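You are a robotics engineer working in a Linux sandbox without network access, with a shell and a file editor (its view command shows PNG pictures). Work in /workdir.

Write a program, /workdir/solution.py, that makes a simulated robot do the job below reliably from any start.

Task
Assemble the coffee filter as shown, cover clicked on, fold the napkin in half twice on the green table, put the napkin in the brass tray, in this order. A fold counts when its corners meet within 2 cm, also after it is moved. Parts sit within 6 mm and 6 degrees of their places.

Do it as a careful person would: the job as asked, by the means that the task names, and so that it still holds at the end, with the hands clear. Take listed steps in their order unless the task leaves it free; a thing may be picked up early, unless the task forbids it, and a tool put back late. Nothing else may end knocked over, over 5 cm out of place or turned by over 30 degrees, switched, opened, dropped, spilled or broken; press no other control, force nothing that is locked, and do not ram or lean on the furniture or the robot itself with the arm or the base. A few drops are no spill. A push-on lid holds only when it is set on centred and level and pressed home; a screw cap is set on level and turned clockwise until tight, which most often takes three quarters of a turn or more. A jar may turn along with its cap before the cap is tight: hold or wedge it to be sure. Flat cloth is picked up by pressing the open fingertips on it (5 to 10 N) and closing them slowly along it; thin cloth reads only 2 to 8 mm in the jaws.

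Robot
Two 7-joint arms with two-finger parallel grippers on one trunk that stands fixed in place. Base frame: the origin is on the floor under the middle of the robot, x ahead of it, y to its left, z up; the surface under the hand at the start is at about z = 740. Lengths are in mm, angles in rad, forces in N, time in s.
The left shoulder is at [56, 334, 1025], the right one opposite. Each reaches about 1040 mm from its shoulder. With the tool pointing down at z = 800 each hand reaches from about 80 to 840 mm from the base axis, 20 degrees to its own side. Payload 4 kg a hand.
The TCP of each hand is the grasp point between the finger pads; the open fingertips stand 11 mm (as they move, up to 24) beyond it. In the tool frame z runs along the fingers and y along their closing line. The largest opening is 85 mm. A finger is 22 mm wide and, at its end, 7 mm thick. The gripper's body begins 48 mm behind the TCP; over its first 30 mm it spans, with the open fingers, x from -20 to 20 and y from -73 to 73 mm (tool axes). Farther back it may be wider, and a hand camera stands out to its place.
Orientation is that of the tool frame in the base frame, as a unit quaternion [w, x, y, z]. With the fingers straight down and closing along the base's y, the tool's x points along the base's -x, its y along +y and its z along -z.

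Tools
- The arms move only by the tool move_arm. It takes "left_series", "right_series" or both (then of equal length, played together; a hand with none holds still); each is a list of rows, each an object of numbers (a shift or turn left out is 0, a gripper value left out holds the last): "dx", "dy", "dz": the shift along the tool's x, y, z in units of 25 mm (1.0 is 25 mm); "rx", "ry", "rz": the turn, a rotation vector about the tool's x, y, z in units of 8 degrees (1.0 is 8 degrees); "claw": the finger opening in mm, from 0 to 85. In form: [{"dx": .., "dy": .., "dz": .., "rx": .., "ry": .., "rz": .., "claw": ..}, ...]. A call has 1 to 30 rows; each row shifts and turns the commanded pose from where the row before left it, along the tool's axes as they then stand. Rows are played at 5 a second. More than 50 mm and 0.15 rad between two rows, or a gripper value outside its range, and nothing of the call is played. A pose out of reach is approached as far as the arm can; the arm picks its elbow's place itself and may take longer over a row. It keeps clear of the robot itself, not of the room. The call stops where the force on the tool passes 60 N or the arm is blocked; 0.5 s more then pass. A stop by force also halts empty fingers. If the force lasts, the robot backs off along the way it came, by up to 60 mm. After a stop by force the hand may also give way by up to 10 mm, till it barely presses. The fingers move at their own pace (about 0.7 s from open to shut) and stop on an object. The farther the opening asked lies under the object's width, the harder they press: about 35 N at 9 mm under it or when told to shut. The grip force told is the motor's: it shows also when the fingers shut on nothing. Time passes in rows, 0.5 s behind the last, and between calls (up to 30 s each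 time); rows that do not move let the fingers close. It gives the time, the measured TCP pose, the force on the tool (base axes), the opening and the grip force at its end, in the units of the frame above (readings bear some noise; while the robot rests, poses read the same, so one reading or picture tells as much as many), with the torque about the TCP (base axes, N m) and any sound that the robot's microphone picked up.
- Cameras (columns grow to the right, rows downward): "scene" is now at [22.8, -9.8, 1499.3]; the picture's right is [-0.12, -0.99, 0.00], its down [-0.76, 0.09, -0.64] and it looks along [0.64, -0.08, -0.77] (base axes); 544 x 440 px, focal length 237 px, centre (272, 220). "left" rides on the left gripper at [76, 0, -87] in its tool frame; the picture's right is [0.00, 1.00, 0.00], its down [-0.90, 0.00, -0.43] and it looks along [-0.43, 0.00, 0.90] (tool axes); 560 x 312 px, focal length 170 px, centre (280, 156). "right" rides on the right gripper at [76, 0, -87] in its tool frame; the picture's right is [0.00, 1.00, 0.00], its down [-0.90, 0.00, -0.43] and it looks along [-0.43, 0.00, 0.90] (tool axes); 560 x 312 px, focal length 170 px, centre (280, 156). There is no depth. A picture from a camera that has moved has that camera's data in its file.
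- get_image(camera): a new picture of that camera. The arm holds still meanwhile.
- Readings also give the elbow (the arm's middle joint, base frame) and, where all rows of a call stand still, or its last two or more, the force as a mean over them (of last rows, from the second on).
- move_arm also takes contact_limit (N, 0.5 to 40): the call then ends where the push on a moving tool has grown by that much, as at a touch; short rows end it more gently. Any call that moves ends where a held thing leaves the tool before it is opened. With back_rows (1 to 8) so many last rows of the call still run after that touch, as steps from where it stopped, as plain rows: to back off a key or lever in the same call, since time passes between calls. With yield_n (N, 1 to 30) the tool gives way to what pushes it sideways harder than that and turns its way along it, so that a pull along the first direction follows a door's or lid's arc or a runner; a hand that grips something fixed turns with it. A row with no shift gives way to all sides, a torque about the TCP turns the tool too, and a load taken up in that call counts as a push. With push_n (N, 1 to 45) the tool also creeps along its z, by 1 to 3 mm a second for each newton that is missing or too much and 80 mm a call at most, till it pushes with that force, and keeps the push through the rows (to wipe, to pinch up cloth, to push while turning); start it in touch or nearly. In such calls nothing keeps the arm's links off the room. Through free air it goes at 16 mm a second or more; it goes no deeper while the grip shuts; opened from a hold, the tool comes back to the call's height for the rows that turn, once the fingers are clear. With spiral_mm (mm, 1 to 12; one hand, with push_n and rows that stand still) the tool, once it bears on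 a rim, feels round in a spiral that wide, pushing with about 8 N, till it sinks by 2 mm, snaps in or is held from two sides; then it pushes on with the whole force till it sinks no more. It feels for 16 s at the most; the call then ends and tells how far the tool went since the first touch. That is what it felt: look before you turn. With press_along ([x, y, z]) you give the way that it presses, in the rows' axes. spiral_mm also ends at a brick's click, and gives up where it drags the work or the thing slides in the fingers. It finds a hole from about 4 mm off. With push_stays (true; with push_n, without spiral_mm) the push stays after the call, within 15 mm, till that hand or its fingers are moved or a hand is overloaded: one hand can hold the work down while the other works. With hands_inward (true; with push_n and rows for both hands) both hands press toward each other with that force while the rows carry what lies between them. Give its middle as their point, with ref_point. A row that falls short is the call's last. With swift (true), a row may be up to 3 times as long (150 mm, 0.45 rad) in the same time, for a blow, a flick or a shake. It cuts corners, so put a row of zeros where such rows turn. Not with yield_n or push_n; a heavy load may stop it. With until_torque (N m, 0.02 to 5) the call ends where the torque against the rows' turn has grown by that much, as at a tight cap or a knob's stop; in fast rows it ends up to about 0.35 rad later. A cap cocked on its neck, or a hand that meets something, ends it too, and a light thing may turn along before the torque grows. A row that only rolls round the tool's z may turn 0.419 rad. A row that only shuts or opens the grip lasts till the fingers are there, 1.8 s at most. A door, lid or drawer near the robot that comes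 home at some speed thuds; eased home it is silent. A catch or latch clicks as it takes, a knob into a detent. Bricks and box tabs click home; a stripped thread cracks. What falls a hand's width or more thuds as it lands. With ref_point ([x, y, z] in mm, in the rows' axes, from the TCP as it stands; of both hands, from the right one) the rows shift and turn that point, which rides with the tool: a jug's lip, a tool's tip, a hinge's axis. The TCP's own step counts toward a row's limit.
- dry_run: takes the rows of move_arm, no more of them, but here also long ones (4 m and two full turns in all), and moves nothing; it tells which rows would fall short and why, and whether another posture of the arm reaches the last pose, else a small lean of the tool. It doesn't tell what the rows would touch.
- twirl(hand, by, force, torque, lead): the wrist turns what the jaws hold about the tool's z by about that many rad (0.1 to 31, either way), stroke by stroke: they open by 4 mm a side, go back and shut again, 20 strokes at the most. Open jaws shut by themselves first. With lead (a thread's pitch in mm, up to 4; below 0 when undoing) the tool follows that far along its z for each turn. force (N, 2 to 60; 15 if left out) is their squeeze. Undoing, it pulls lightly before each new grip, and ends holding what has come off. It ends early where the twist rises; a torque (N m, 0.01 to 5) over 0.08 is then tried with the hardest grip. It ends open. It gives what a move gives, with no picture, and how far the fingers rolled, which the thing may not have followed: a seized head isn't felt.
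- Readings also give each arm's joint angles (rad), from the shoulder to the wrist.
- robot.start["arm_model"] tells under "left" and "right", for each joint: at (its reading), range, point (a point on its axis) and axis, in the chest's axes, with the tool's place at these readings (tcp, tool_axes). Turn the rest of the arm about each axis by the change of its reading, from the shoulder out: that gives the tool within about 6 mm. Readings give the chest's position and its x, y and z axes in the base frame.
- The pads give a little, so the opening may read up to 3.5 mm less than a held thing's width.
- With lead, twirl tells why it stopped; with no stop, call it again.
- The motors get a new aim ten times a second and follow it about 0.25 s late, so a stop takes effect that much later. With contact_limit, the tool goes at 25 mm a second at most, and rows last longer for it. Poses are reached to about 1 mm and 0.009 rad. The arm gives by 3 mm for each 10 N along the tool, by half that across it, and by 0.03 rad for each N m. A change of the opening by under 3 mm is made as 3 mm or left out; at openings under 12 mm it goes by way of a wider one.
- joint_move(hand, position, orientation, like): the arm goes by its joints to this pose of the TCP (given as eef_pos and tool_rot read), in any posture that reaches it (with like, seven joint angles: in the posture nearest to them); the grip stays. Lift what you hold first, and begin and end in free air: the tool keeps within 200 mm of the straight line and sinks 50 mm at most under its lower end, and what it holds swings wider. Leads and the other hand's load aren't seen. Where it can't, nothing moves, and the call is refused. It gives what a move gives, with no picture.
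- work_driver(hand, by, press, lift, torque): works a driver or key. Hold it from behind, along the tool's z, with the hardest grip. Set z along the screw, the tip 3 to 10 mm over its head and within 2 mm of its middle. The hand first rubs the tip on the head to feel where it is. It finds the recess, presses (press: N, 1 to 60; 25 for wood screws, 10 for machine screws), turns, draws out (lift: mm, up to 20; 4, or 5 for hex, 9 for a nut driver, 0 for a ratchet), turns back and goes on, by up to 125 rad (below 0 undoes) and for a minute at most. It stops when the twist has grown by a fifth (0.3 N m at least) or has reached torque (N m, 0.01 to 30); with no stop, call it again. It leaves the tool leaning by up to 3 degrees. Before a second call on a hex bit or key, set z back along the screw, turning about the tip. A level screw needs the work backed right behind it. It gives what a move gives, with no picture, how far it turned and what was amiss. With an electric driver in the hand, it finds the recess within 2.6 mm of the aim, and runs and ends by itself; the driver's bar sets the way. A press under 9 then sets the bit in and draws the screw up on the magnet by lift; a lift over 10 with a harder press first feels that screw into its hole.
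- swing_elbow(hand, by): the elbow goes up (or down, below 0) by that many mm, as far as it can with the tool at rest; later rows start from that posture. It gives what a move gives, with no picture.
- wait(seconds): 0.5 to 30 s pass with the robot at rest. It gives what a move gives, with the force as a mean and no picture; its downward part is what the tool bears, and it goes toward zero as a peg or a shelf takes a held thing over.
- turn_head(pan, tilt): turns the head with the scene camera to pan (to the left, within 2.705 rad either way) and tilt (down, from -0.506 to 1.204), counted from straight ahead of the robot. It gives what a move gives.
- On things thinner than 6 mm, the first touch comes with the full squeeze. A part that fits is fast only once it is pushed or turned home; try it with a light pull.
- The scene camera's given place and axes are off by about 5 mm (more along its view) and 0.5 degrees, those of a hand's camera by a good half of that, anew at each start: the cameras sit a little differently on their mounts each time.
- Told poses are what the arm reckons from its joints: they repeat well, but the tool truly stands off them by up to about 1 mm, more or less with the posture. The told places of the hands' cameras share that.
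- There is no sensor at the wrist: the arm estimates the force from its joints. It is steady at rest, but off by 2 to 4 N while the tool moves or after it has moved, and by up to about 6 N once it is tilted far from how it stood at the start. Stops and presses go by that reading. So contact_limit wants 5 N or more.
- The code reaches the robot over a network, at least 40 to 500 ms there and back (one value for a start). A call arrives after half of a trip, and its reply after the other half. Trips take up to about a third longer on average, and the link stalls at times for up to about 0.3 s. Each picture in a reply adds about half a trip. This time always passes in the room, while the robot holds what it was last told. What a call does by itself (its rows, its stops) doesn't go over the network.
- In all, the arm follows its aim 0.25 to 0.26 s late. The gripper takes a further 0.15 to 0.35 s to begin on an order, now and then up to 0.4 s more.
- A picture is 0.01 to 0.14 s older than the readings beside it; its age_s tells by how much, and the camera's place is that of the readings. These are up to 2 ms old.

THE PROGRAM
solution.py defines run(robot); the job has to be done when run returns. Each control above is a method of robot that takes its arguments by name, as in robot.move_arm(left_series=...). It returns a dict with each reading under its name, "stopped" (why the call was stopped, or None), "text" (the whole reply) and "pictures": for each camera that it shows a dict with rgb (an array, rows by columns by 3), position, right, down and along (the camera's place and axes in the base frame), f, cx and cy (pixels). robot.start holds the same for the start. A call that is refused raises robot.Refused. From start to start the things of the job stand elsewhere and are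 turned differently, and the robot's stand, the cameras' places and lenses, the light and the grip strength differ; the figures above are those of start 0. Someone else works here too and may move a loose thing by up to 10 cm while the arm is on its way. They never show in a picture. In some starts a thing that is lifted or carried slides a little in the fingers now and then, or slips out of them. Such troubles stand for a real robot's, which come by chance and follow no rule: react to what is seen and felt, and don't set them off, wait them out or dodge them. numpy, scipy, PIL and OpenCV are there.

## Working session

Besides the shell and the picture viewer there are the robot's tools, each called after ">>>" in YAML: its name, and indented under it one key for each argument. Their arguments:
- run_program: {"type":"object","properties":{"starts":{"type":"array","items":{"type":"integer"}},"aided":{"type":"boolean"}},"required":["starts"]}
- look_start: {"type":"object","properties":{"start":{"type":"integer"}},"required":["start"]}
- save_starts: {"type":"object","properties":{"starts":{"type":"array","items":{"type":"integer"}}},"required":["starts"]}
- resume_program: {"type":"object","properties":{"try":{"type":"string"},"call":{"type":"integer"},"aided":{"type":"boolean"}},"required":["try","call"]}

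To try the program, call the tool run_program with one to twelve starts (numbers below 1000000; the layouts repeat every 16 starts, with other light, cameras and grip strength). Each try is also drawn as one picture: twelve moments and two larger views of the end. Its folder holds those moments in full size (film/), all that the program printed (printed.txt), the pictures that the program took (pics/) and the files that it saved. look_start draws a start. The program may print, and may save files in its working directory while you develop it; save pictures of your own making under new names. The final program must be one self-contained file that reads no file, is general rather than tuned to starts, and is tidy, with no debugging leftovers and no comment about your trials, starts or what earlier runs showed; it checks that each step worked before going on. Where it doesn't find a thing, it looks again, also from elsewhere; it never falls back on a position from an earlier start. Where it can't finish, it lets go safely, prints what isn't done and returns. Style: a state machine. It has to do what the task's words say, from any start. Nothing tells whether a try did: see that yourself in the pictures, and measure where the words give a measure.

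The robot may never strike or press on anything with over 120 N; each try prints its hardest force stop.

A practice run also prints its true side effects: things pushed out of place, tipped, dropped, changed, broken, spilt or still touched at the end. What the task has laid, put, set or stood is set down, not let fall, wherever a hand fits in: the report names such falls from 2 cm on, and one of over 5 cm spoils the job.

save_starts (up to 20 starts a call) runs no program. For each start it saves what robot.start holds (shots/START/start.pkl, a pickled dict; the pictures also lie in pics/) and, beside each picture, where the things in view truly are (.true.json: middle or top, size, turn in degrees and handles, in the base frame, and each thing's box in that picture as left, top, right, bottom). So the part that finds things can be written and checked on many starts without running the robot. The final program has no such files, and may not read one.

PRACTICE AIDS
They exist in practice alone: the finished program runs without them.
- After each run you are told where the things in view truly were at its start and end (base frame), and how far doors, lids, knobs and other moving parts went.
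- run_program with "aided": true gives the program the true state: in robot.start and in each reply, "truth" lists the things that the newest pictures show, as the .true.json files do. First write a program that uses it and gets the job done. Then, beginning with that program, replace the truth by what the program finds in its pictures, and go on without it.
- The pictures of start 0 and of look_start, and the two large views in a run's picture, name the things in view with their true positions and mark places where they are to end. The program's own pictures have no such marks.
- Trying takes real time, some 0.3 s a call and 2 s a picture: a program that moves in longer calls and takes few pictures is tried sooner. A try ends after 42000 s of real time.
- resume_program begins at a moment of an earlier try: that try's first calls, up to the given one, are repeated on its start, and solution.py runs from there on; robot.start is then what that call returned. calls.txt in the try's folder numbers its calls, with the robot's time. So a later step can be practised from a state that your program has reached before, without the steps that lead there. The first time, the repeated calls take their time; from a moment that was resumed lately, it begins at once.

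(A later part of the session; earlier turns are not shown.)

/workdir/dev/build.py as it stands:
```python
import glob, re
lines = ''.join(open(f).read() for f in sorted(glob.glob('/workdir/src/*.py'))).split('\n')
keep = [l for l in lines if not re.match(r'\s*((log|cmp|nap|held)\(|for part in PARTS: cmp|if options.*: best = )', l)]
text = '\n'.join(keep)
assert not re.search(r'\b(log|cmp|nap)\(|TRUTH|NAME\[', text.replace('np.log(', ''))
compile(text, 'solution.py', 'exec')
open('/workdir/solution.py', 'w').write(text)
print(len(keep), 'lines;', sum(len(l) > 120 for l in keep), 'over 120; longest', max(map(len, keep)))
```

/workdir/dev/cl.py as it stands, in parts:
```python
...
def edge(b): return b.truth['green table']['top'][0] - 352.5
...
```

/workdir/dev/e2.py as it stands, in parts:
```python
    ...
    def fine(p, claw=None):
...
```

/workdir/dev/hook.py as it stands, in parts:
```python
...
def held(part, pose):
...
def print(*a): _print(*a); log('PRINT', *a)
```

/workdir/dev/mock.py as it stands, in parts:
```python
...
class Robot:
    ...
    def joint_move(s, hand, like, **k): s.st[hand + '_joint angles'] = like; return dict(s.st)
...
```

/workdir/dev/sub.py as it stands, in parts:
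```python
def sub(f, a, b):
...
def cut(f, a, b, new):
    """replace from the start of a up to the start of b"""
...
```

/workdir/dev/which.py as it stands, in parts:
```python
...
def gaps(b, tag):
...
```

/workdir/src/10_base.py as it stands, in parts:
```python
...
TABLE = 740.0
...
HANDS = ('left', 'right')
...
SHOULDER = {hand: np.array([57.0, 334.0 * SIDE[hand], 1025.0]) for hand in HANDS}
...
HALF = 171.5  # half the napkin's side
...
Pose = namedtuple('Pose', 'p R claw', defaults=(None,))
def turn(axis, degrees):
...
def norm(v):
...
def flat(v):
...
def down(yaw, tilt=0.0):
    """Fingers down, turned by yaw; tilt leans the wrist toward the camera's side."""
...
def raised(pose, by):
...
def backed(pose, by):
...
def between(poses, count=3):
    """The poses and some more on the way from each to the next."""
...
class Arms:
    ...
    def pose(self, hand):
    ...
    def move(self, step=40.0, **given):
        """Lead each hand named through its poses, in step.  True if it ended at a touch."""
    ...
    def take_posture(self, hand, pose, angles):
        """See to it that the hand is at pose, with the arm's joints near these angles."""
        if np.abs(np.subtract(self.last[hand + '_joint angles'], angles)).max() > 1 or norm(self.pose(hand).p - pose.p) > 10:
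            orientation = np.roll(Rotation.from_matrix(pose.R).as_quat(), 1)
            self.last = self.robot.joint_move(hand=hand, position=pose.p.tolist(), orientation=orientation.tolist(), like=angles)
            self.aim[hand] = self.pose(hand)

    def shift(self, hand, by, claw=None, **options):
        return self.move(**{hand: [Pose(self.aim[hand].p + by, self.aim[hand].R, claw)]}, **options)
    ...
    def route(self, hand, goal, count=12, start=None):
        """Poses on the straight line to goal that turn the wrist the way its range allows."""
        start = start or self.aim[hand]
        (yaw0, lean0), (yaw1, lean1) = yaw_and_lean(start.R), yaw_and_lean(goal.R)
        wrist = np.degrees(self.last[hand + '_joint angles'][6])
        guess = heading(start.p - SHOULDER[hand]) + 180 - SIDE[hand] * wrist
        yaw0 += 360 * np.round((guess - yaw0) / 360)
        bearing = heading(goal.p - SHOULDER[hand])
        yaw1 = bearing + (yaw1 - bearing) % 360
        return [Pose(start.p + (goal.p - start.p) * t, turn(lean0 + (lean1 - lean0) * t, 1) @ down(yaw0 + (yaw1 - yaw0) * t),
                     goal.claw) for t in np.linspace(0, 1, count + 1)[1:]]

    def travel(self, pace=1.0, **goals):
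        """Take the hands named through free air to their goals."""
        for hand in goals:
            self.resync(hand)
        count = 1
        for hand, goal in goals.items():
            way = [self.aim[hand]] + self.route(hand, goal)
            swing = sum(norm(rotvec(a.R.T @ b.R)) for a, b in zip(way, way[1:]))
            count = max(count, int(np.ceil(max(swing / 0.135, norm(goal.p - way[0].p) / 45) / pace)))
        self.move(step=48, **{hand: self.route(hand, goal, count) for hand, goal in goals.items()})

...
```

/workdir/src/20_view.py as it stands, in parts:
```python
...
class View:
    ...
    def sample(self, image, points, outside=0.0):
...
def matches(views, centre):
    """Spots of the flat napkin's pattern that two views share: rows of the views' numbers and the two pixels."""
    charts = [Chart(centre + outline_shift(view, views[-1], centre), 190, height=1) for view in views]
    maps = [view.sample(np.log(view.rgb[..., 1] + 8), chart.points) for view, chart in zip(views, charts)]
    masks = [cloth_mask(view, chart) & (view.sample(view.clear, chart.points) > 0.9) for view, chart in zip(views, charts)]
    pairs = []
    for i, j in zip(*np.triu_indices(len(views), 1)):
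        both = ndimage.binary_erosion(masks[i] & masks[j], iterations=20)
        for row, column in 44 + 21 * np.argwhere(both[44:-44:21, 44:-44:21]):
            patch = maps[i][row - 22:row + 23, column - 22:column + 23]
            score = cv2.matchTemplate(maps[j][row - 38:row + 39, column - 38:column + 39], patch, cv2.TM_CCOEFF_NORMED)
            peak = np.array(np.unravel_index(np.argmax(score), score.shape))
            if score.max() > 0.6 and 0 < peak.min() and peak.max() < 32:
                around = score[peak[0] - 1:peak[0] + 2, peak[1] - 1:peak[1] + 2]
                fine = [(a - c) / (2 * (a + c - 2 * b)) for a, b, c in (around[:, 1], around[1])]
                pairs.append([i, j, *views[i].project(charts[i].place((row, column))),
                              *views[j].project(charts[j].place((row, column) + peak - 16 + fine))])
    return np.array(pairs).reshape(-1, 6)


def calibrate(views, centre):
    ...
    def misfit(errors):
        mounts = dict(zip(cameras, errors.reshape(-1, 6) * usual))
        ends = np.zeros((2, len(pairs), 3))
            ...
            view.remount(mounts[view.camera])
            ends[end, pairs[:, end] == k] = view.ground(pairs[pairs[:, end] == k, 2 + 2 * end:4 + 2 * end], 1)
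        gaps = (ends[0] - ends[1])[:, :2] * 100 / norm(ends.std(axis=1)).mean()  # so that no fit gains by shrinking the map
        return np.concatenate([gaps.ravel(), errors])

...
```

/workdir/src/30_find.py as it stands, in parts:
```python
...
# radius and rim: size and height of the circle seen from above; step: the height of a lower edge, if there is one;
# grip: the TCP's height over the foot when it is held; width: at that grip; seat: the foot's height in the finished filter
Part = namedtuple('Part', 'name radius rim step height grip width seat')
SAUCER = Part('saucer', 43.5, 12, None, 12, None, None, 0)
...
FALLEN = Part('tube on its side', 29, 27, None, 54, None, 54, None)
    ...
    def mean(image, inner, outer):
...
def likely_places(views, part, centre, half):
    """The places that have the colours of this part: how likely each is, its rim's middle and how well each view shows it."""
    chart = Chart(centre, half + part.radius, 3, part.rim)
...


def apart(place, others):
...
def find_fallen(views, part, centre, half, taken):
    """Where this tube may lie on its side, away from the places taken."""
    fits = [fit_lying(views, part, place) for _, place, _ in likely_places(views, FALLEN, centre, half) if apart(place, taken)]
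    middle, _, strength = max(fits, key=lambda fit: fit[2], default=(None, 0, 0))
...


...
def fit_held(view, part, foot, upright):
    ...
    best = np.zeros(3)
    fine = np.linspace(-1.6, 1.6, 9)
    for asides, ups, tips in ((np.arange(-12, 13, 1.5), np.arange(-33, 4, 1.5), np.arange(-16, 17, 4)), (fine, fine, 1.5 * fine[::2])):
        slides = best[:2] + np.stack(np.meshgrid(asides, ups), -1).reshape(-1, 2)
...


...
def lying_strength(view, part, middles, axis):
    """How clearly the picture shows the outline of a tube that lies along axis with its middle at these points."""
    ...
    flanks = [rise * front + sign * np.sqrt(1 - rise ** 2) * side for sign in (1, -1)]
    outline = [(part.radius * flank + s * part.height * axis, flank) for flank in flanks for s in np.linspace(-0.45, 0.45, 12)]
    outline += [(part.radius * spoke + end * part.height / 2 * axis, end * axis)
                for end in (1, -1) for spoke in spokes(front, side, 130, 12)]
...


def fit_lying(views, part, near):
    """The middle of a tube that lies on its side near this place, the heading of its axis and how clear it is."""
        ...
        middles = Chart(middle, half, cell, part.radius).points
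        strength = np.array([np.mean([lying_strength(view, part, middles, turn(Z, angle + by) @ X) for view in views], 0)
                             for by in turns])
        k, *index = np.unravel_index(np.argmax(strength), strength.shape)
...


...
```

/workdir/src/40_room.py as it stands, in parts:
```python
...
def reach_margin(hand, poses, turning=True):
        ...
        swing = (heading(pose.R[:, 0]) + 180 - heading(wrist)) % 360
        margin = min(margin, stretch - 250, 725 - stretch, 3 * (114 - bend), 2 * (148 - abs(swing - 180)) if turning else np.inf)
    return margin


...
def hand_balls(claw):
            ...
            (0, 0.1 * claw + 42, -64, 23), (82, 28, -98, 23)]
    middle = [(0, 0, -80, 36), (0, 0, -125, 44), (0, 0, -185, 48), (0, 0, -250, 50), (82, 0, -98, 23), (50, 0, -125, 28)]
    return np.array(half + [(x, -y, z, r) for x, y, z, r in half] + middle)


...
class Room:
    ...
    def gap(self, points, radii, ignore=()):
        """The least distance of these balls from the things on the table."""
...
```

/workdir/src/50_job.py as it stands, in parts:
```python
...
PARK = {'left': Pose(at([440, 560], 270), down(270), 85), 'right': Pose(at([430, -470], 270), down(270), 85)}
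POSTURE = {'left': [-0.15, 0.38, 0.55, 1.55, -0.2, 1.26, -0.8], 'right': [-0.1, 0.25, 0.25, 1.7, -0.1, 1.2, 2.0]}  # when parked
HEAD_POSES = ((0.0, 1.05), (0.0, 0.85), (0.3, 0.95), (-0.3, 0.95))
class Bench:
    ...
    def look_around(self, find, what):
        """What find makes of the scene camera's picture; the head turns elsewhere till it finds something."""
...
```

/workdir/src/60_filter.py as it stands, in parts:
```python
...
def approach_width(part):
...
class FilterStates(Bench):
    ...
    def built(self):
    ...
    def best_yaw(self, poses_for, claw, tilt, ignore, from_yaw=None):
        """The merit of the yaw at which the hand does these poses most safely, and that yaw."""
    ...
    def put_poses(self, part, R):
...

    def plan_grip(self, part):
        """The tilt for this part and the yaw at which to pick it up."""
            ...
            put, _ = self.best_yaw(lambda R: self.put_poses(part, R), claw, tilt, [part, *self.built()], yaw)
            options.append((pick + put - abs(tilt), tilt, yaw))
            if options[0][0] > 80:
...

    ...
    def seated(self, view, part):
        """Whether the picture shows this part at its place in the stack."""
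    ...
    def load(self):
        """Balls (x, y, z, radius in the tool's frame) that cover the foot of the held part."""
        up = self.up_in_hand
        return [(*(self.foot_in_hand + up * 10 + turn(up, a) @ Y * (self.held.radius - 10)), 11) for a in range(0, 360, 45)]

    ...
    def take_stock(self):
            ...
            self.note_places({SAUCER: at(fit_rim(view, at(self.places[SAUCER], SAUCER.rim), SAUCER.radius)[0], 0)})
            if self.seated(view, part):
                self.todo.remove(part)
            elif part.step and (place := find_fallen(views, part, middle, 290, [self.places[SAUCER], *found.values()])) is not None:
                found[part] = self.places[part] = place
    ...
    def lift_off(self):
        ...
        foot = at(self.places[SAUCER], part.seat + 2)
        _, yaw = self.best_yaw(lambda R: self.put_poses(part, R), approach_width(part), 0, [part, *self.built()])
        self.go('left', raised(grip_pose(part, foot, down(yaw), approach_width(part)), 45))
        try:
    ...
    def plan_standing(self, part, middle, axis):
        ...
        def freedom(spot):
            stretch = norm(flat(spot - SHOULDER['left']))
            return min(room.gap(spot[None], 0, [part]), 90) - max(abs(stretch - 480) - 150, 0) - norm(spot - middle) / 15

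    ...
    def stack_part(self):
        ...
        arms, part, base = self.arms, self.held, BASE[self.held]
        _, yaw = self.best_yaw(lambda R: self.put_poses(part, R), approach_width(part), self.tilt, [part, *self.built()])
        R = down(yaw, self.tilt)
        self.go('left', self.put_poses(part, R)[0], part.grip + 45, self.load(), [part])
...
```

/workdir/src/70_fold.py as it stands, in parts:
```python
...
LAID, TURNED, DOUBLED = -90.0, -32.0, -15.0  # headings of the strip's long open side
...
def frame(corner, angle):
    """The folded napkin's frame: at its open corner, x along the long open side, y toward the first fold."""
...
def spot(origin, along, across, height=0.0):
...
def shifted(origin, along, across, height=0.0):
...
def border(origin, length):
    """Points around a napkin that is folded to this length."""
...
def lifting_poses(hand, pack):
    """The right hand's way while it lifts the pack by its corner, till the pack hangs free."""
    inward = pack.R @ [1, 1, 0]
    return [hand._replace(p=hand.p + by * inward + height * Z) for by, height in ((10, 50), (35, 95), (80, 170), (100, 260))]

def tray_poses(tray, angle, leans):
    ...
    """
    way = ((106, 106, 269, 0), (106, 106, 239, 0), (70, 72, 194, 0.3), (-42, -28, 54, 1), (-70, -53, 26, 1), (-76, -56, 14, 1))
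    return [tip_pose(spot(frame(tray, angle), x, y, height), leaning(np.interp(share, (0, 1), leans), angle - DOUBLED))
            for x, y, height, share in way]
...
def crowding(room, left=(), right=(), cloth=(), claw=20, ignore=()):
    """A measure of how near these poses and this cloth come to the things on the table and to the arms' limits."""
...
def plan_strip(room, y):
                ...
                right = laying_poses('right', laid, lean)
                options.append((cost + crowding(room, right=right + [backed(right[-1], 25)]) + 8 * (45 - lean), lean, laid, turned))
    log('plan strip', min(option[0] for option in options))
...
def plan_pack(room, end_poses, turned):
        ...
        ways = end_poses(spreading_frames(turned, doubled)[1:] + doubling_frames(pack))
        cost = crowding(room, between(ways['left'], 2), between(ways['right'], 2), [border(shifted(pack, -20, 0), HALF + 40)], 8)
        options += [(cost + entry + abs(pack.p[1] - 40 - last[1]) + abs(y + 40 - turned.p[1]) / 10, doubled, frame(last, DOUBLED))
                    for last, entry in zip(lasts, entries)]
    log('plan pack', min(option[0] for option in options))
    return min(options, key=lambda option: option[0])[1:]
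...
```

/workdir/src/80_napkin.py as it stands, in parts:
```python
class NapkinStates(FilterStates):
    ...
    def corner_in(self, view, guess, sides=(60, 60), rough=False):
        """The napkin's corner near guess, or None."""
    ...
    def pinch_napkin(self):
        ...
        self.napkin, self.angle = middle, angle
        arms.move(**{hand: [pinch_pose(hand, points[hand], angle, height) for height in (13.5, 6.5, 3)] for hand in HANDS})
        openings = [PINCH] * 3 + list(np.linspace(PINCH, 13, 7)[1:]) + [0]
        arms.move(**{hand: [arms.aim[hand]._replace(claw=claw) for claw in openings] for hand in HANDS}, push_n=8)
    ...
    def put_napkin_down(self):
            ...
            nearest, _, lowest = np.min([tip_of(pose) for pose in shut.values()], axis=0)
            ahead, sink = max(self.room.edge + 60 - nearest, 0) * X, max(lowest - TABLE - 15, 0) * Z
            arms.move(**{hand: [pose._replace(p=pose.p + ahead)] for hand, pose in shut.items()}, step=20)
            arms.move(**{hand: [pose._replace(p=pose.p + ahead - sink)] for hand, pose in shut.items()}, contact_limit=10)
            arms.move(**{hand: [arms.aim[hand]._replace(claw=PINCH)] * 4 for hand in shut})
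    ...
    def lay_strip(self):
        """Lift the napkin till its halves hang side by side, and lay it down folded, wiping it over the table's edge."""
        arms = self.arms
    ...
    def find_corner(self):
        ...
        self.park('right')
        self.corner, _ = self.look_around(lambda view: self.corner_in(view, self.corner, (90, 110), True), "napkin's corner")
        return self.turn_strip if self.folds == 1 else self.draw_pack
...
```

```bash
cd /workdir; cp -r src /tmp/src_before_wrap; python - <<'E'
exec(open('dev/sub.py').read())
cut('10_base.py', "        if np.abs(np.subtract(self.last[hand + '_joint angles'], angles))", "            self.aim[hand] = self.pose(hand)\n\n    def shift", '''        apart = np.abs(np.subtract(self.last[hand + '_joint angles'], angles)).max()
        if apart > 1 or norm(self.pose(hand).p - pose.p) > 10:
            orientation = np.roll(Rotation.from_matrix(pose.R).as_quat(), 1).tolist()
            self.last = self.robot.joint_move(hand=hand, position=pose.p.tolist(), orientation=orientation, like=angles)
''')
cut('10_base.py', "        return [Pose(start.p + (goal.p - start.p) * t, turn(lean0", "\n    def travel", '''        return [Pose(start.p + (goal.p - start.p) * t,
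                     turn(lean0 + (lean1 - lean0) * t, 1) @ down(yaw0 + (yaw1 - yaw0) * t), goal.claw)
                for t in np.linspace(0, 1, count + 1)[1:]]
''')
sub('20_view.py', "(view.sample(view.clear, chart.points) > 0.9) for view, chart in zip(views, charts)]", "(view.sample(view.clear, chart.points) > 0.9)\n             for view, chart in zip(views, charts)]")
sub('20_view.py', "        gaps = (ends[0] - ends[1])[:, :2] * 100 / norm(ends.std(axis=1)).mean()  # so that no fit gains by shrinking the map\n        return np.concatenate([gaps.ravel(), errors])",
    "        scale = 100 / norm(ends.std(axis=1)).mean()  # so that no fit gains by shrinking the map\n        return np.concatenate([scale * (ends[0] - ends[1])[:, :2].ravel(), errors])")
sub('30_find.py', "width: at that grip; seat: the foot's height in the finished filter", "width: at that grip;\n# seat: the foot's height in the finished filter")
sub('30_find.py', "The places that have the colours of this part: how likely each is, its rim's middle and how well each view shows it.", "The places with this part's colours: how likely each is, its rim's middle and how well each view shows it.")
sub('30_find.py', "    fits = [fit_lying(views, part, place) for _, place, _ in likely_places(views, FALLEN, centre, half) if apart(place, taken)]",
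    "    places = [place for _, place, _ in likely_places(views, FALLEN, centre, half) if apart(place, taken)]\n    fits = [fit_lying(views, part, place) for place in places]")
sub('30_find.py', "    fine = np.linspace(-1.6, 1.6, 9)\n    for asides, ups, tips in ((np.arange(-12, 13, 1.5), np.arange(-33, 4, 1.5), np.arange(-16, 17, 4)), (fine, fine, 1.5 * fine[::2])):",
    "    coarse = np.arange(-12, 13, 1.5), np.arange(-33, 4, 1.5), np.arange(-16, 17, 4)\n    fine = np.linspace(-1.6, 1.6, 9), np.linspace(-1.6, 1.6, 9), np.linspace(-2.4, 2.4, 5)\n    for asides, ups, tips in (coarse, fine):")
sub('30_find.py', "* axis, flank) for flank in flanks for s in", "* axis, flank)\n               for flank in flanks for s in")
sub('30_find.py', '''        strength = np.array([np.mean([lying_strength(view, part, middles, turn(Z, angle + by) @ X) for view in views], 0)
                             for by in turns])''', '''        strength = np.mean([[lying_strength(view, part, middles, turn(Z, angle + by) @ X) for by in turns]
                            for view in views], 0)''')
sub('40_room.py', "        margin = min(margin, stretch - 250, 725 - stretch, 3 * (114 - bend), 2 * (148 - abs(swing - 180)) if turning else np.inf)",
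    "        margin = min(margin, stretch - 250, 725 - stretch, 3 * (114 - bend))\n        if turning:\n            margin = min(margin, 2 * (148 - abs(swing - 180)))")
sub('40_room.py', "(0, 0, -250, 50), (82, 0, -98, 23), (50", "(0, 0, -250, 50),\n              (82, 0, -98, 23), (50")
sub('50_job.py', "POSTURE = {'left': [-0.15, 0.38, 0.55, 1.55, -0.2, 1.26, -0.8], 'right': [-0.1, 0.25, 0.25, 1.7, -0.1, 1.2, 2.0]}  # when parked",
    "POSTURE = {'left': [-0.15, 0.38, 0.55, 1.55, -0.2, 1.26, -0.8],  # the joints' angles when parked\n           'right': [-0.1, 0.25, 0.25, 1.7, -0.1, 1.2, 2.0]}")
sub('60_filter.py', "        up = self.up_in_hand\n        return [(*(self.foot_in_hand + up * 10 + turn(up, a) @ Y * (self.held.radius - 10)), 11) for a in range(0, 360, 45)]",
    "        up, radius = self.up_in_hand, self.held.radius - 10\n        return [(*(self.foot_in_hand + 10 * up + radius * turn(up, angle) @ Y), 11) for angle in range(0, 360, 45)]")
sub('60_filter.py', '''            if self.seated(view, part):
                self.todo.remove(part)
            elif part.step and (place := find_fallen(views, part, middle, 290, [self.places[SAUCER], *found.values()])) is not None:''',
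'''            taken = [self.places[SAUCER], *found.values()]
            if self.seated(view, part):
                self.todo.remove(part)
            elif part.step and (place := find_fallen(views, part, middle, 290, taken)) is not None:''')
sub('60_filter.py', '''            stretch = norm(flat(spot - SHOULDER['left']))
            return min(room.gap(spot[None], 0, [part]), 90) - max(abs(stretch - 480) - 150, 0) - norm(spot - middle) / 15''',
'''            strain = max(abs(norm(flat(spot - SHOULDER['left'])) - 480) - 150, 0)
            return min(room.gap(spot[None], 0, [part]), 90) - strain - norm(spot - middle) / 15''')
sub('60_filter.py', '''        _, yaw = self.best_yaw(lambda R: self.put_poses(part, R), approach_width(part), self.tilt, [part, *self.built()])
''', '''        _, yaw = self.best_put(part, self.tilt)
''')
sub('60_filter.py', '''        _, yaw = self.best_yaw(lambda R: self.put_poses(part, R), approach_width(part), 0, [part, *self.built()])
''', '''        _, yaw = self.best_put(part, 0)
''')
cut('60_filter.py', "    def plan_grip(", "            options.append((pick + put", '''    def best_put(self, part, tilt, from_yaw=None):
        ignore = [part, *self.built()]
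        return self.best_yaw(partial(self.put_poses, part), approach_width(part), tilt, ignore, from_yaw)

    def plan_grip(self, part):
        """The tilt for this part and the yaw at which to pick it up."""
        options = []
        for tilt in (0, 6, -6, 12, -12, 18, -18, 24, -24):
            pick, yaw = self.best_yaw(partial(self.pick_poses, part), approach_width(part), tilt, [part])
            put, _ = self.best_put(part, tilt, yaw)
''')
sub('70_fold.py', "    inward = pack.R @ [1, 1, 0]\n    return [hand._replace(p=hand.p + by * inward + height * Z) for by, height in ((10, 50), (35, 95), (80, 170), (100, 260))]",
    "    way = ((10, 50), (35, 95), (80, 170), (100, 260))\n    return [hand._replace(p=hand.p + pack.R @ [inward, inward, height]) for inward, height in way]")
sub('70_fold.py', "(70, 72, 194, 0.3), (-42", "(70, 72, 194, 0.3),\n           (-42")
sub('70_fold.py', "                options.append((cost + crowding(room, right=right + [backed(right[-1], 25)]) + 8 * (45 - lean), lean, laid, turned))",
    "                right.append(backed(right[-1], 25))\n                options.append((cost + crowding(room, right=right) + 8 * (45 - lean), lean, laid, turned))")
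cut('70_fold.py', "        cost = crowding(room, between(ways['left'], 2)", "    log('plan pack'", '''        cloth = [border(shifted(pack, -20, 0), HALF + 40)]
        cost = crowding(room, between(ways['left'], 2), between(ways['right'], 2), cloth, 8)
        cost += abs(y + 40 - turned.p[1]) / 10
        options += [(cost + entry + abs(pack.p[1] - 40 - last[1]), doubled, frame(last, DOUBLED))
                    for last, entry in zip(lasts, entries)]
''')
sub('80_napkin.py', "for height in (13.5, 6.5, 3)] for hand in HANDS})", "for height in (13.5, 6.5, 3)]\n                     for hand in HANDS})")
sub('80_napkin.py', '''            arms.move(**{hand: [pose._replace(p=pose.p + ahead - sink)] for hand, pose in shut.items()}, contact_limit=10)''',
 '''            arms.move(**{hand: [raised(arms.aim[hand], -sink)] for hand in shut}, contact_limit=10)''')
sub('80_napkin.py', "max(lowest - TABLE - 15, 0) * Z\n", "max(lowest - TABLE - 15, 0)\n")
sub('80_napkin.py', "Lift the napkin till its halves hang side by side, and lay it down folded, wiping it over the table's edge.", "Lift the napkin till its halves hang side by side, and lay it down folded, over the table's edge.")
sub('80_napkin.py', '''        self.corner, _ = self.look_around(lambda view: self.corner_in(view, self.corner, (90, 110), True), "napkin's corner")''',
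 '''        find = partial(self.corner_in, guess=self.corner, sides=(90, 110), rough=True)
        self.corner, _ = self.look_around(find, "napkin's corner")''')
E
python dev/build.py; python dev/mock.py 063_start1 | tail -2
python - <<'E'
import ast, collections
t = ast.parse(open('/workdir/solution.py').read()); used = collections.Counter()
for n in ast.walk(t):
    if isinstance(n, ast.Name) and isinstance(n.ctx, ast.Load): used[n.id] += 1
    if isinstance(n, ast.Attribute) and isinstance(n.ctx, ast.Load): used[n.attr] += 1
for n in ast.walk(t):
    if isinstance(n, (ast.FunctionDef, ast.ClassDef)) and not used[n.name]: print('unused def', n.name)
    if isinstance(n, ast.alias) and not used[n.asname or n.name]: print('unused import', n.name)
    if isinstance(n, ast.Attribute) and isinstance(n.ctx, ast.Store) and not used[n.attr]: print('unused attr', n.attr)
    if isinstance(n, ast.FunctionDef):
        loads = {m.id for m in ast.walk(n) if isinstance(m, ast.Name) and isinstance(m.ctx, ast.Load)}
        for m in ast.walk(n):
            if isinstance(m, ast.Name) and isinstance(m.ctx, ast.Store) and m.id not in loads and m.id != '_': print('unused local', n.name, m.id)
        for a in n.args.args:
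            if a.arg not in loads and a.arg != 'self': print('unused arg', n.name, a.arg)
for n in t.body:
    if isinstance(n, ast.Assign):
        for m in ast.walk(n):
            if isinstance(m, ast.Name) and isinstance(m.ctx, ast.Store) and not used[m.id]: print('unused const', m.id)
E
```

```text
1701 lines; 0 over 120; longest 120
check_tray: the napkin does not lie folded
Not done: the napkin is not seen lying folded in the tray
unused import minimize
```

```bash
cd /workdir && grep -n "minimize" src/*.py | head; cat dev/build.py; ls src dev; wc -l solution.py
```

```text
src/10_base.py:14:from scipy.optimize import least_squares, minimize
import glob, re
lines = ''.join(open(f).read() for f in sorted(glob.glob('/workdir/src/*.py'))).split('\n')
keep = [l for l in lines if not re.match(r'\s*((log|cmp|nap|held)\(|for part in PARTS: cmp|if options.*: best = )', l)]
text = '\n'.join(keep)
assert not re.search(r'\b(log|cmp|nap)\(|TRUTH|NAME\[', text.replace('np.log(', ''))
compile(text, 'solution.py', 'exec')
open('/workdir/solution.py', 'w').write(text)
print(len(keep), 'lines;', sum(len(l) > 120 for l in keep), 'over 120; longest', max(map(len, keep)))
dev:
build.py
c1.py
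cl.py
dev.sh
e1.py
e10.py
e11.py
e12.py
e13.py
e14.py
e15.py
e16.py
e17.py
e18.py
e19.py
e2.py
e20.py
e21.py
e22.py
e23.py
e24.py
e25.py
e26.py
e3.py
e4.py
e5.py
e6.py
e7.py
e8.py
e9.py
ends.sh
five.sh
hook.py
ld.py
lib0.py
lib1.py
mesh.py
mk.sh
mock.py
nap.sh
plan.py
rect.py
res.sh
sheet.py
sub.py
sum.py
truth.py
which.py
x1.py
x2.py
x3.py
x4.py
x5.py

src:
10_base.py
20_view.py
30_find.py
35_cloth.py
40_room.py
50_job.py
60_filter.py
70_fold.py
80_napkin.py
90_run.py
1700 solution.py
```

```bash
cd /workdir && sed -i 's/from scipy.optimize import least_squares, minimize/from scipy.optimize import least_squares/' src/10_base.py && python dev/build.py && python dev/mock.py 063_start1 | tail -2; python -m pyflakes solution.py 2>&1 | head; sed -n 1,420p solution.py
```

```text
1701 lines; 0 over 120; longest 120
check_tray: the napkin does not lie folded
Not done: the napkin is not seen lying folded in the tray
python3.13: No module named pyflakes
"""Assemble the coffee filter, fold the napkin twice and put it in the brass tray.

The job is a state machine (class Job).  Lengths are in mm, in the robot's base frame.
"""
import re
from collections import Counter, namedtuple
from contextlib import suppress
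from functools import cached_property, partial
from itertools import product

import cv2
import numpy as np
from scipy import ndimage
from scipy.optimize import least_squares
from scipy.spatial.transform import Rotation

TABLE = 740.0
BEAM = 135.0  # the front of the beam that the arms stand on
HANDS = ('left', 'right')
SIDE = {'left': 1, 'right': -1}
SHOULDER = {hand: np.array([57.0, 334.0 * SIDE[hand], 1025.0]) for hand in HANDS}
X, Y, Z = np.eye(3)
DOWN = np.diag([-1.0, 1.0, -1.0])
TRAY = 240.0  # the tray's side
HALF = 171.5  # half the napkin's side
INSET = 22.0  # how far inside its sides it is pinched
MOST_STATES, MOST_REPEATS = 100, 6  # the job is given up after so many states, or after one trouble so many times


class Trouble(Exception):
    """A step did not go as planned."""


class Slipped(Trouble):
    """The held thing has left the fingers."""


class OutOfReach(Trouble):
    """An arm cannot get to a pose."""


# ---------------------------------------------------------------- geometry

Pose = namedtuple('Pose', 'p R claw', defaults=(None,))


def turn(axis, degrees):
    return Rotation.from_rotvec(np.radians(degrees) * np.asarray(axis, float)).as_matrix()


def rotvec(R):
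    return Rotation.from_matrix(R).as_rotvec()


def norm(v):
    return np.linalg.norm(v, axis=-1)


def unit(v):
    return v / np.linalg.norm(v)


def at(p, height):
    """The point this high over the table, straight over or under p."""
    return np.array([p[0], p[1], TABLE + height])


def flat(v):
    return np.array([v[0], v[1], 0.0])


def heading(v):
    return np.degrees(np.arctan2(v[1], v[0]))


def down(yaw, tilt=0.0):
    """Fingers down, turned by yaw; tilt leans the wrist toward the camera's side."""
    return turn(Z, yaw) @ turn(Y, -tilt) @ DOWN


def tip_length(claw):
    """How far the fingertips stand beyond the TCP at this opening."""
    return 11 + 57.15 * (np.cos(np.arcsin(claw / 114.3 - 0.092)) - 0.759)


def tip_pose(tip, R, claw=None):
    """The pose that has the shut fingertips at tip."""
    return Pose(tip - R[:, 2] * tip_length(0), R, claw)


def tip_of(pose):
    return pose.p + pose.R[:, 2] * tip_length(0)


def lower_tip_pose(tip, R, claw):
    """The pose of a leaning hand that has its lower fingertip at tip."""
    upward = R[:, 1] * np.sign(R[2, 1])
    return Pose(tip + upward * claw / 2 - R[:, 2] * tip_length(claw), R, claw)


def raised(pose, by):
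    return pose._replace(p=pose.p + by * Z)


def backed(pose, by):
    return pose._replace(p=pose.p - by * pose.R[:, 2])


def yaw_and_lean(R):
    """Split an orientation into its turn about the vertical and its lean."""
    axis = np.cross(-Z, R[:, 2])
    lean = axis / max(norm(axis), 1e-9) * np.degrees(np.arccos(np.clip(-R[2, 2], -1, 1)))
    return heading(-(turn(-lean, 1) @ R)[:, 0]), lean


def blend(a, b, t):
    R = a.R @ Rotation.from_rotvec(rotvec(a.R.T @ b.R) * t).as_matrix()
    return Pose(a.p + (b.p - a.p) * t, R, b.claw)


def between(poses, count=3):
    """The poses and some more on the way from each to the next."""
    return poses[:1] + [blend(a, b, (i + 1) / count) for a, b in zip(poses, poses[1:]) for i in range(count)]


def carried(pose, old, new):
    """The pose, taken along by a frame that goes from old to new."""
    R = new.R @ old.R.T
    return Pose(new.p + R @ (pose.p - old.p), R @ pose.R, pose.claw)


# ---------------------------------------------------------------- arms

class Arms:
    """Moves the hands along poses and keeps track of what they were last told."""

    def __init__(self, robot):
        self.robot = robot
        self.last = robot.start
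        self.aim = {hand: self.pose(hand) for hand in HANDS}
        self.clicks = 0
        self.slack = 4.0  # by how much a hand may fall short of a pose

    def pose(self, hand):
        w, x, y, z = self.last[hand + '_tool_rot']
        return Pose(np.array(self.last[hand + '_eef_pos'], float), Rotation.from_quat([x, y, z, w]).as_matrix())

    def opening(self, hand):
        return self.last[hand + '_grip_width']

    def rows(self, hand, poses):
        rows, before = [], self.aim[hand]
        for pose in poses:
            shift = before.R.T @ (pose.p - before.p) / 25
            roll = np.degrees(rotvec(before.R.T @ pose.R)) / 8
            row = dict(zip(('dx', 'dy', 'dz', 'rx', 'ry', 'rz'), map(float, [*shift, *roll])))
            if pose.claw is not None:
                row['claw'] = float(pose.claw)
            rows.append(row)
            before = pose
        return rows

    def subdivided(self, ways, step):
        """The ways with poses put in between, so that each is one row from the last."""
        series = {hand: [] for hand in ways}
        before = self.aim
        for goals in zip(*ways.values()):
            goals = dict(zip(ways, goals))
            count = max(max(norm(goal.p - before[hand].p) / step, norm(rotvec(before[hand].R.T @ goal.R)) / 0.14, 1)
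                        for hand, goal in goals.items())
            count = int(np.ceil(count - 1e-6))
            for hand, goal in goals.items():
                series[hand] += [blend(before[hand], goal, (i + 1) / count) for i in range(count)]
            before = goals
        return series

    def move(self, step=40.0, **given):
        """Lead each hand named through its poses, in step.  True if it ended at a touch."""
        ways = self.subdivided({hand: given.pop(hand) for hand in HANDS if hand in given}, step)
        for _ in range(20):
            played = self.play({hand: poses[:30] for hand, poses in ways.items()}, given)
            ways = self.subdivided({hand: poses[played:] for hand, poses in ways.items()}, 49)
            if self.last['stopped'] or not all(ways.values()):
                return bool(self.last['stopped'])
        raise OutOfReach('a pose is out of reach')

    def play(self, series, options):
        """Make one call of these poses, and tell how many of them were played."""
        rows = {hand + '_series': self.rows(hand, poses) for hand, poses in series.items()}
        self.last = self.robot.move_arm(**rows, **options)
        text, stopped = self.last['text'], self.last['stopped']
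        self.clicks += 'heard' in text and ('snap' in text or 'click' in text)
        short = re.search(r'out of reach.*?row (\d+)', text)
        played = int(short[1]) if short else len(next(iter(series.values())))
        miss = 0
        for hand, poses in series.items():
            now, goal = self.pose(hand), poses[:played][-1]
            self.aim[hand] = Pose(goal.p, goal.R)
            miss = max(miss, norm(goal.p - now.p), 100 * norm(rotvec(goal.R.T @ now.R)))
            if stopped or short or 'push_n' in options:
                nearest = min(poses, key=lambda pose: norm(pose.p - now.p))
                self.aim[hand] = Pose(now.p, nearest.R if norm(rotvec(nearest.R.T @ now.R)) < 0.03 else now.R)
        if stopped and 'left the tool' in text:
            raise Slipped('it slipped from the fingers')
        if short and miss > self.slack:
            raise OutOfReach('a pose is out of reach')
        if stopped and not {'contact_limit', 'spiral_mm'} & set(options):
            raise Trouble('the arm was stopped')
        return played

    def take_posture(self, hand, pose, angles):
        """See to it that the hand is at pose, with the arm's joints near these angles."""
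        apart = np.abs(np.subtract(self.last[hand + '_joint angles'], angles)).max()
        if apart > 1 or norm(self.pose(hand).p - pose.p) > 10:
            orientation = np.roll(Rotation.from_matrix(pose.R).as_quat(), 1).tolist()
            self.last = self.robot.joint_move(hand=hand, position=pose.p.tolist(), orientation=orientation, like=angles)
            self.aim[hand] = self.pose(hand)

    def shift(self, hand, by, claw=None, **options):
        return self.move(**{hand: [Pose(self.aim[hand].p + by, self.aim[hand].R, claw)]}, **options)

    def claw(self, hand, opening, rows=3):
        self.move(**{hand: [self.aim[hand]._replace(claw=opening)] * rows})

    def resync(self, hand):
        """In free air the hand stands where it was told, so the reading corrects the bookkeeping."""
        now = self.pose(hand)
        if norm(now.p - self.aim[hand].p) > 2.5 or norm(rotvec(now.R.T @ self.aim[hand].R)) > 0.02:
            self.aim[hand] = now

    def route(self, hand, goal, count=12, start=None):
        """Poses on the straight line to goal that turn the wrist the way its range allows."""
        start = start or self.aim[hand]
        (yaw0, lean0), (yaw1, lean1) = yaw_and_lean(start.R), yaw_and_lean(goal.R)
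        wrist = np.degrees(self.last[hand + '_joint angles'][6])
        guess = heading(start.p - SHOULDER[hand]) + 180 - SIDE[hand] * wrist
        yaw0 += 360 * np.round((guess - yaw0) / 360)
        bearing = heading(goal.p - SHOULDER[hand])
        yaw1 = bearing + (yaw1 - bearing) % 360
        return [Pose(start.p + (goal.p - start.p) * t,
                     turn(lean0 + (lean1 - lean0) * t, 1) @ down(yaw0 + (yaw1 - yaw0) * t), goal.claw)
                for t in np.linspace(0, 1, count + 1)[1:]]

    def travel(self, pace=1.0, **goals):
        """Take the hands named through free air to their goals."""
        for hand in goals:
            self.resync(hand)
        count = 1
        for hand, goal in goals.items():
            way = [self.aim[hand]] + self.route(hand, goal)
            swing = sum(norm(rotvec(a.R.T @ b.R)) for a, b in zip(way, way[1:]))
            count = max(count, int(np.ceil(max(swing / 0.135, norm(goal.p - way[0].p) / 45) / pace)))
        self.move(step=48, **{hand: self.route(hand, goal, count) for hand, goal in goals.items()})

    def settle(self, hand, goal):
        """Go to goal and take out what the readings show to be left."""
        self.move(**{hand: [goal]})
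        miss = goal.p - self.pose(hand).p
        if norm(miss[:2]) > 1.1:
            self.shift(hand, 0.8 * miss)


# ---------------------------------------------------------------- pictures

class Chart:
    """A square map of a level plane; rows run along x, columns along y."""

    def __init__(self, centre, half, cell=1.0, height=0.0):
        self.cell = cell
        self.corner = at(centre, height) - [half, half, 0]
        index = np.arange(int(2 * half / cell) + 1)
        self.points = self.place(np.stack(np.meshgrid(index, index, indexing='ij'), -1))

    def place(self, index):
        index = np.asarray(index, float)
        return self.corner + self.cell * (index[..., :1] * X + index[..., 1:] * Y)


def gripper_pieces(claw):
    """Corner points, in the tool's frame, of convex pieces that cover the gripper."""
    tip, half = tip_length(claw), claw / 2
    knuckle = [(20, half + 25, tip - 45), (20, half - 1, tip - 45)]
    finger = [(12, half - 1, tip + 1), (12, half + 11, tip + 1), *knuckle]
    link = [*knuckle, (20, 0.2 * claw + 58, -80), (20, 5, -80)]
    body = [(38, 0, -72), (30, 30, -72), (20, 0, -52), (20, 25, -52)]
    return [np.array([(x * front, y * side, z) for x, y, z in piece for front in (1, -1)])
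            for piece in (finger, link, body) for side in (1, -1)]


class View:
    """A picture with its camera's place, corrected by the error of the camera's mount."""

    def __init__(self, camera, picture, mount, hand=None):
        self.camera, self.picture, self.hand = camera, picture, hand
        self.rgb = picture['rgb'].astype(np.float32)
        self.focal, self.centre = picture['f'], np.array([picture['cx'], picture['cy']], float)
        self.remount(mount)

    def remount(self, mount):
        axes = np.array([self.picture[name] for name in ('right', 'down', 'along')], float).T
        self.place = np.array(self.picture['position'], float) + axes @ mount[:3]
        self.axes = Rotation.from_matrix(axes).as_matrix() @ turn(mount[3:], 1)

    def project(self, points):
        local = (points - self.place) @ self.axes
        return self.centre + self.focal * local[..., :2] / np.maximum(local[..., 2:], 1e-3)

    def ground(self, pixels, height=0.0):
        """Where the rays through these pixels meet the level plane at this height."""
        slope = (pixels - self.centre) / self.focal
        rays = slope @ self.axes[:, :2].T + self.axes[:, 2]
        return self.place + rays * (TABLE + height - self.place[2]) / np.minimum(rays[..., 2:], -1e-3)

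    def sample(self, image, points, outside=0.0):
        pixels = np.clip(self.project(points) - 0.5, -9, 9000).astype(np.float32)
        sheet = pixels.reshape(-1, pixels.shape[-2], 2)
        values = cv2.remap(np.asarray(image, np.float32), sheet, None, cv2.INTER_LINEAR, borderValue=outside)
        return values.reshape(pixels.shape[:-1] + image.shape[2:])

    @cached_property
    def clear(self):
        """The pixels that the camera's own gripper does not hide."""
        clear = np.ones(self.rgb.shape[:2], np.uint8)
        for piece in gripper_pieces(self.hand.claw) if self.hand else ():
            pixels = self.project(self.hand.p + piece @ self.hand.R.T)
            cv2.fillConvexPoly(clear, cv2.convexHull(pixels.astype(np.int32)), 0)
        return clear > 0

    @cached_property
    def levels(self):
        return np.log(cv2.GaussianBlur(self.rgb, (0, 0), 0.6) + 4)

    @cached_property
    def tints(self):
        """Redness, blueness and brightness of each pixel, as logarithms relative to the table's colour."""
        level = self.levels
        tints = np.dstack([level[..., 0] - level[..., 1], level[..., 2] - level[..., 1], level[..., 1]])
        ground = self.ground(np.dstack(np.indices(tints.shape[:2])[::-1]) + 0.5)
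        near = (np.abs(ground[..., 0] - 570) < 330) & (np.abs(ground[..., 1]) < 620) & self.clear
        chosen = near & (tints[..., 2] > np.log(30))
        if chosen.sum() < 100:
            raise Trouble(f'the {self.camera} camera does not show the table')
        green = chosen & (tints[..., 0] < np.percentile(tints[chosen][:, 0], 8) + 0.07)
        return tints - np.median(tints[green], axis=0)


def largest(mask):
    """The largest connected part of a mask, without holes."""
    labels, count = ndimage.label(mask)
    if not count:
        return mask
    return ndimage.binary_fill_holes(labels == 1 + np.argmax(np.bincount(labels.ravel())[1:]))


def disc(radius):
    size = 2 * int(round(radius)) + 1
    return cv2.getStructuringElement(cv2.MORPH_ELLIPSE, (size, size))


def ramp(value, low, high):
    return np.clip((value - low) / (high - low), 0, 1)


def cloth_mask(view, chart):
    """Where the chart shows the napkin: its red squares and the pale stripes between and beside them."""
    red, blue, _ = np.moveaxis(view.sample(view.tints, chart.points), -1, 0)
    squares = ((red > 0.7) & (blue > -0.3)).astype(np.uint8)
    body = largest(cv2.morphologyEx(squares, cv2.MORPH_CLOSE, disc(14 / chart.cell)) > 0)
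    around = cv2.dilate(body.astype(np.uint8), disc(12 / chart.cell)) > 0
    return largest(body | (around & (red > 0.28) & (blue > -0.3)))


def outline_shift(view, other, centre):
    """How far the napkin's outline lies in one view from where it lies in another."""
    chart = Chart(centre, 280, 2, 1)
    seen = [np.float32(each.sample(each.clear, chart.points) > 0.9) for each in (view, other)]
    signed = [np.where(cloth_mask(each, chart), part, -part) for each, part in zip((view, other), seen)]
    agreement, overlap = (cv2.matchTemplate(a, b[25:-25, 25:-25], cv2.TM_CCORR) for a, b in (signed, seen))
    return chart.place(np.unravel_index(np.argmax(agreement / (overlap + 1)), overlap.shape)) - chart.place((25, 25))


def matches(views, centre):
    """Spots of the flat napkin's pattern that two views share: rows of the views' numbers and the two pixels."""
    charts = [Chart(centre + outline_shift(view, views[-1], centre), 190, height=1) for view in views]
    maps = [view.sample(np.log(view.rgb[..., 1] + 8), chart.points) for view, chart in zip(views, charts)]
    masks = [cloth_mask(view, chart) & (view.sample(view.clear, chart.points) > 0.9)
             for view, chart in zip(views, charts)]
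    pairs = []
    for i, j in zip(*np.triu_indices(len(views), 1)):
        both = ndimage.binary_erosion(masks[i] & masks[j], iterations=20)
        for row, column in 44 + 21 * np.argwhere(both[44:-44:21, 44:-44:21]):
            patch = maps[i][row - 22:row + 23, column - 22:column + 23]
            score = cv2.matchTemplate(maps[j][row - 38:row + 39, column - 38:column + 39], patch, cv2.TM_CCOEFF_NORMED)
            peak = np.array(np.unravel_index(np.argmax(score), score.shape))
            if score.max() > 0.6 and 0 < peak.min() and peak.max() < 32:
                around = score[peak[0] - 1:peak[0] + 2, peak[1] - 1:peak[1] + 2]
                fine = [(a - c) / (2 * (a + c - 2 * b)) for a, b, c in (around[:, 1], around[1])]
                pairs.append([i, j, *views[i].project(charts[i].place((row, column))),
                              *views[j].project(charts[j].place((row, column) + peak - 16 + fine))])
    return np.array(pairs).reshape(-1, 6)


def calibrate(views, centre):
    """The errors of the cameras' mounts that make all views of the flat napkin agree."""
    pairs = matches(views, centre)
    if len(pairs) < 100:
        raise Trouble('the pictures of the napkin do not agree')
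    cameras = sorted({view.camera for view in views})
    usual = np.array([[3, 3, 4, 0.3, 0.3, 0.3]]) * [[1.8 if camera == 'scene' else 1] for camera in cameras]

    def misfit(errors):
        mounts = dict(zip(cameras, errors.reshape(-1, 6) * usual))
        ends = np.zeros((2, len(pairs), 3))
        for (k, view), end in product(enumerate(views), (0, 1)):
            view.remount(mounts[view.camera])
            ends[end, pairs[:, end] == k] = view.ground(pairs[pairs[:, end] == k, 2 + 2 * end:4 + 2 * end], 1)
        scale = 100 / norm(ends.std(axis=1)).mean()  # so that no fit gains by shrinking the map
        return np.concatenate([scale * (ends[0] - ends[1])[:, :2].ravel(), errors])

    fit = least_squares(misfit, np.zeros(usual.size), loss='soft_l1', bounds=(-5, 5))
```

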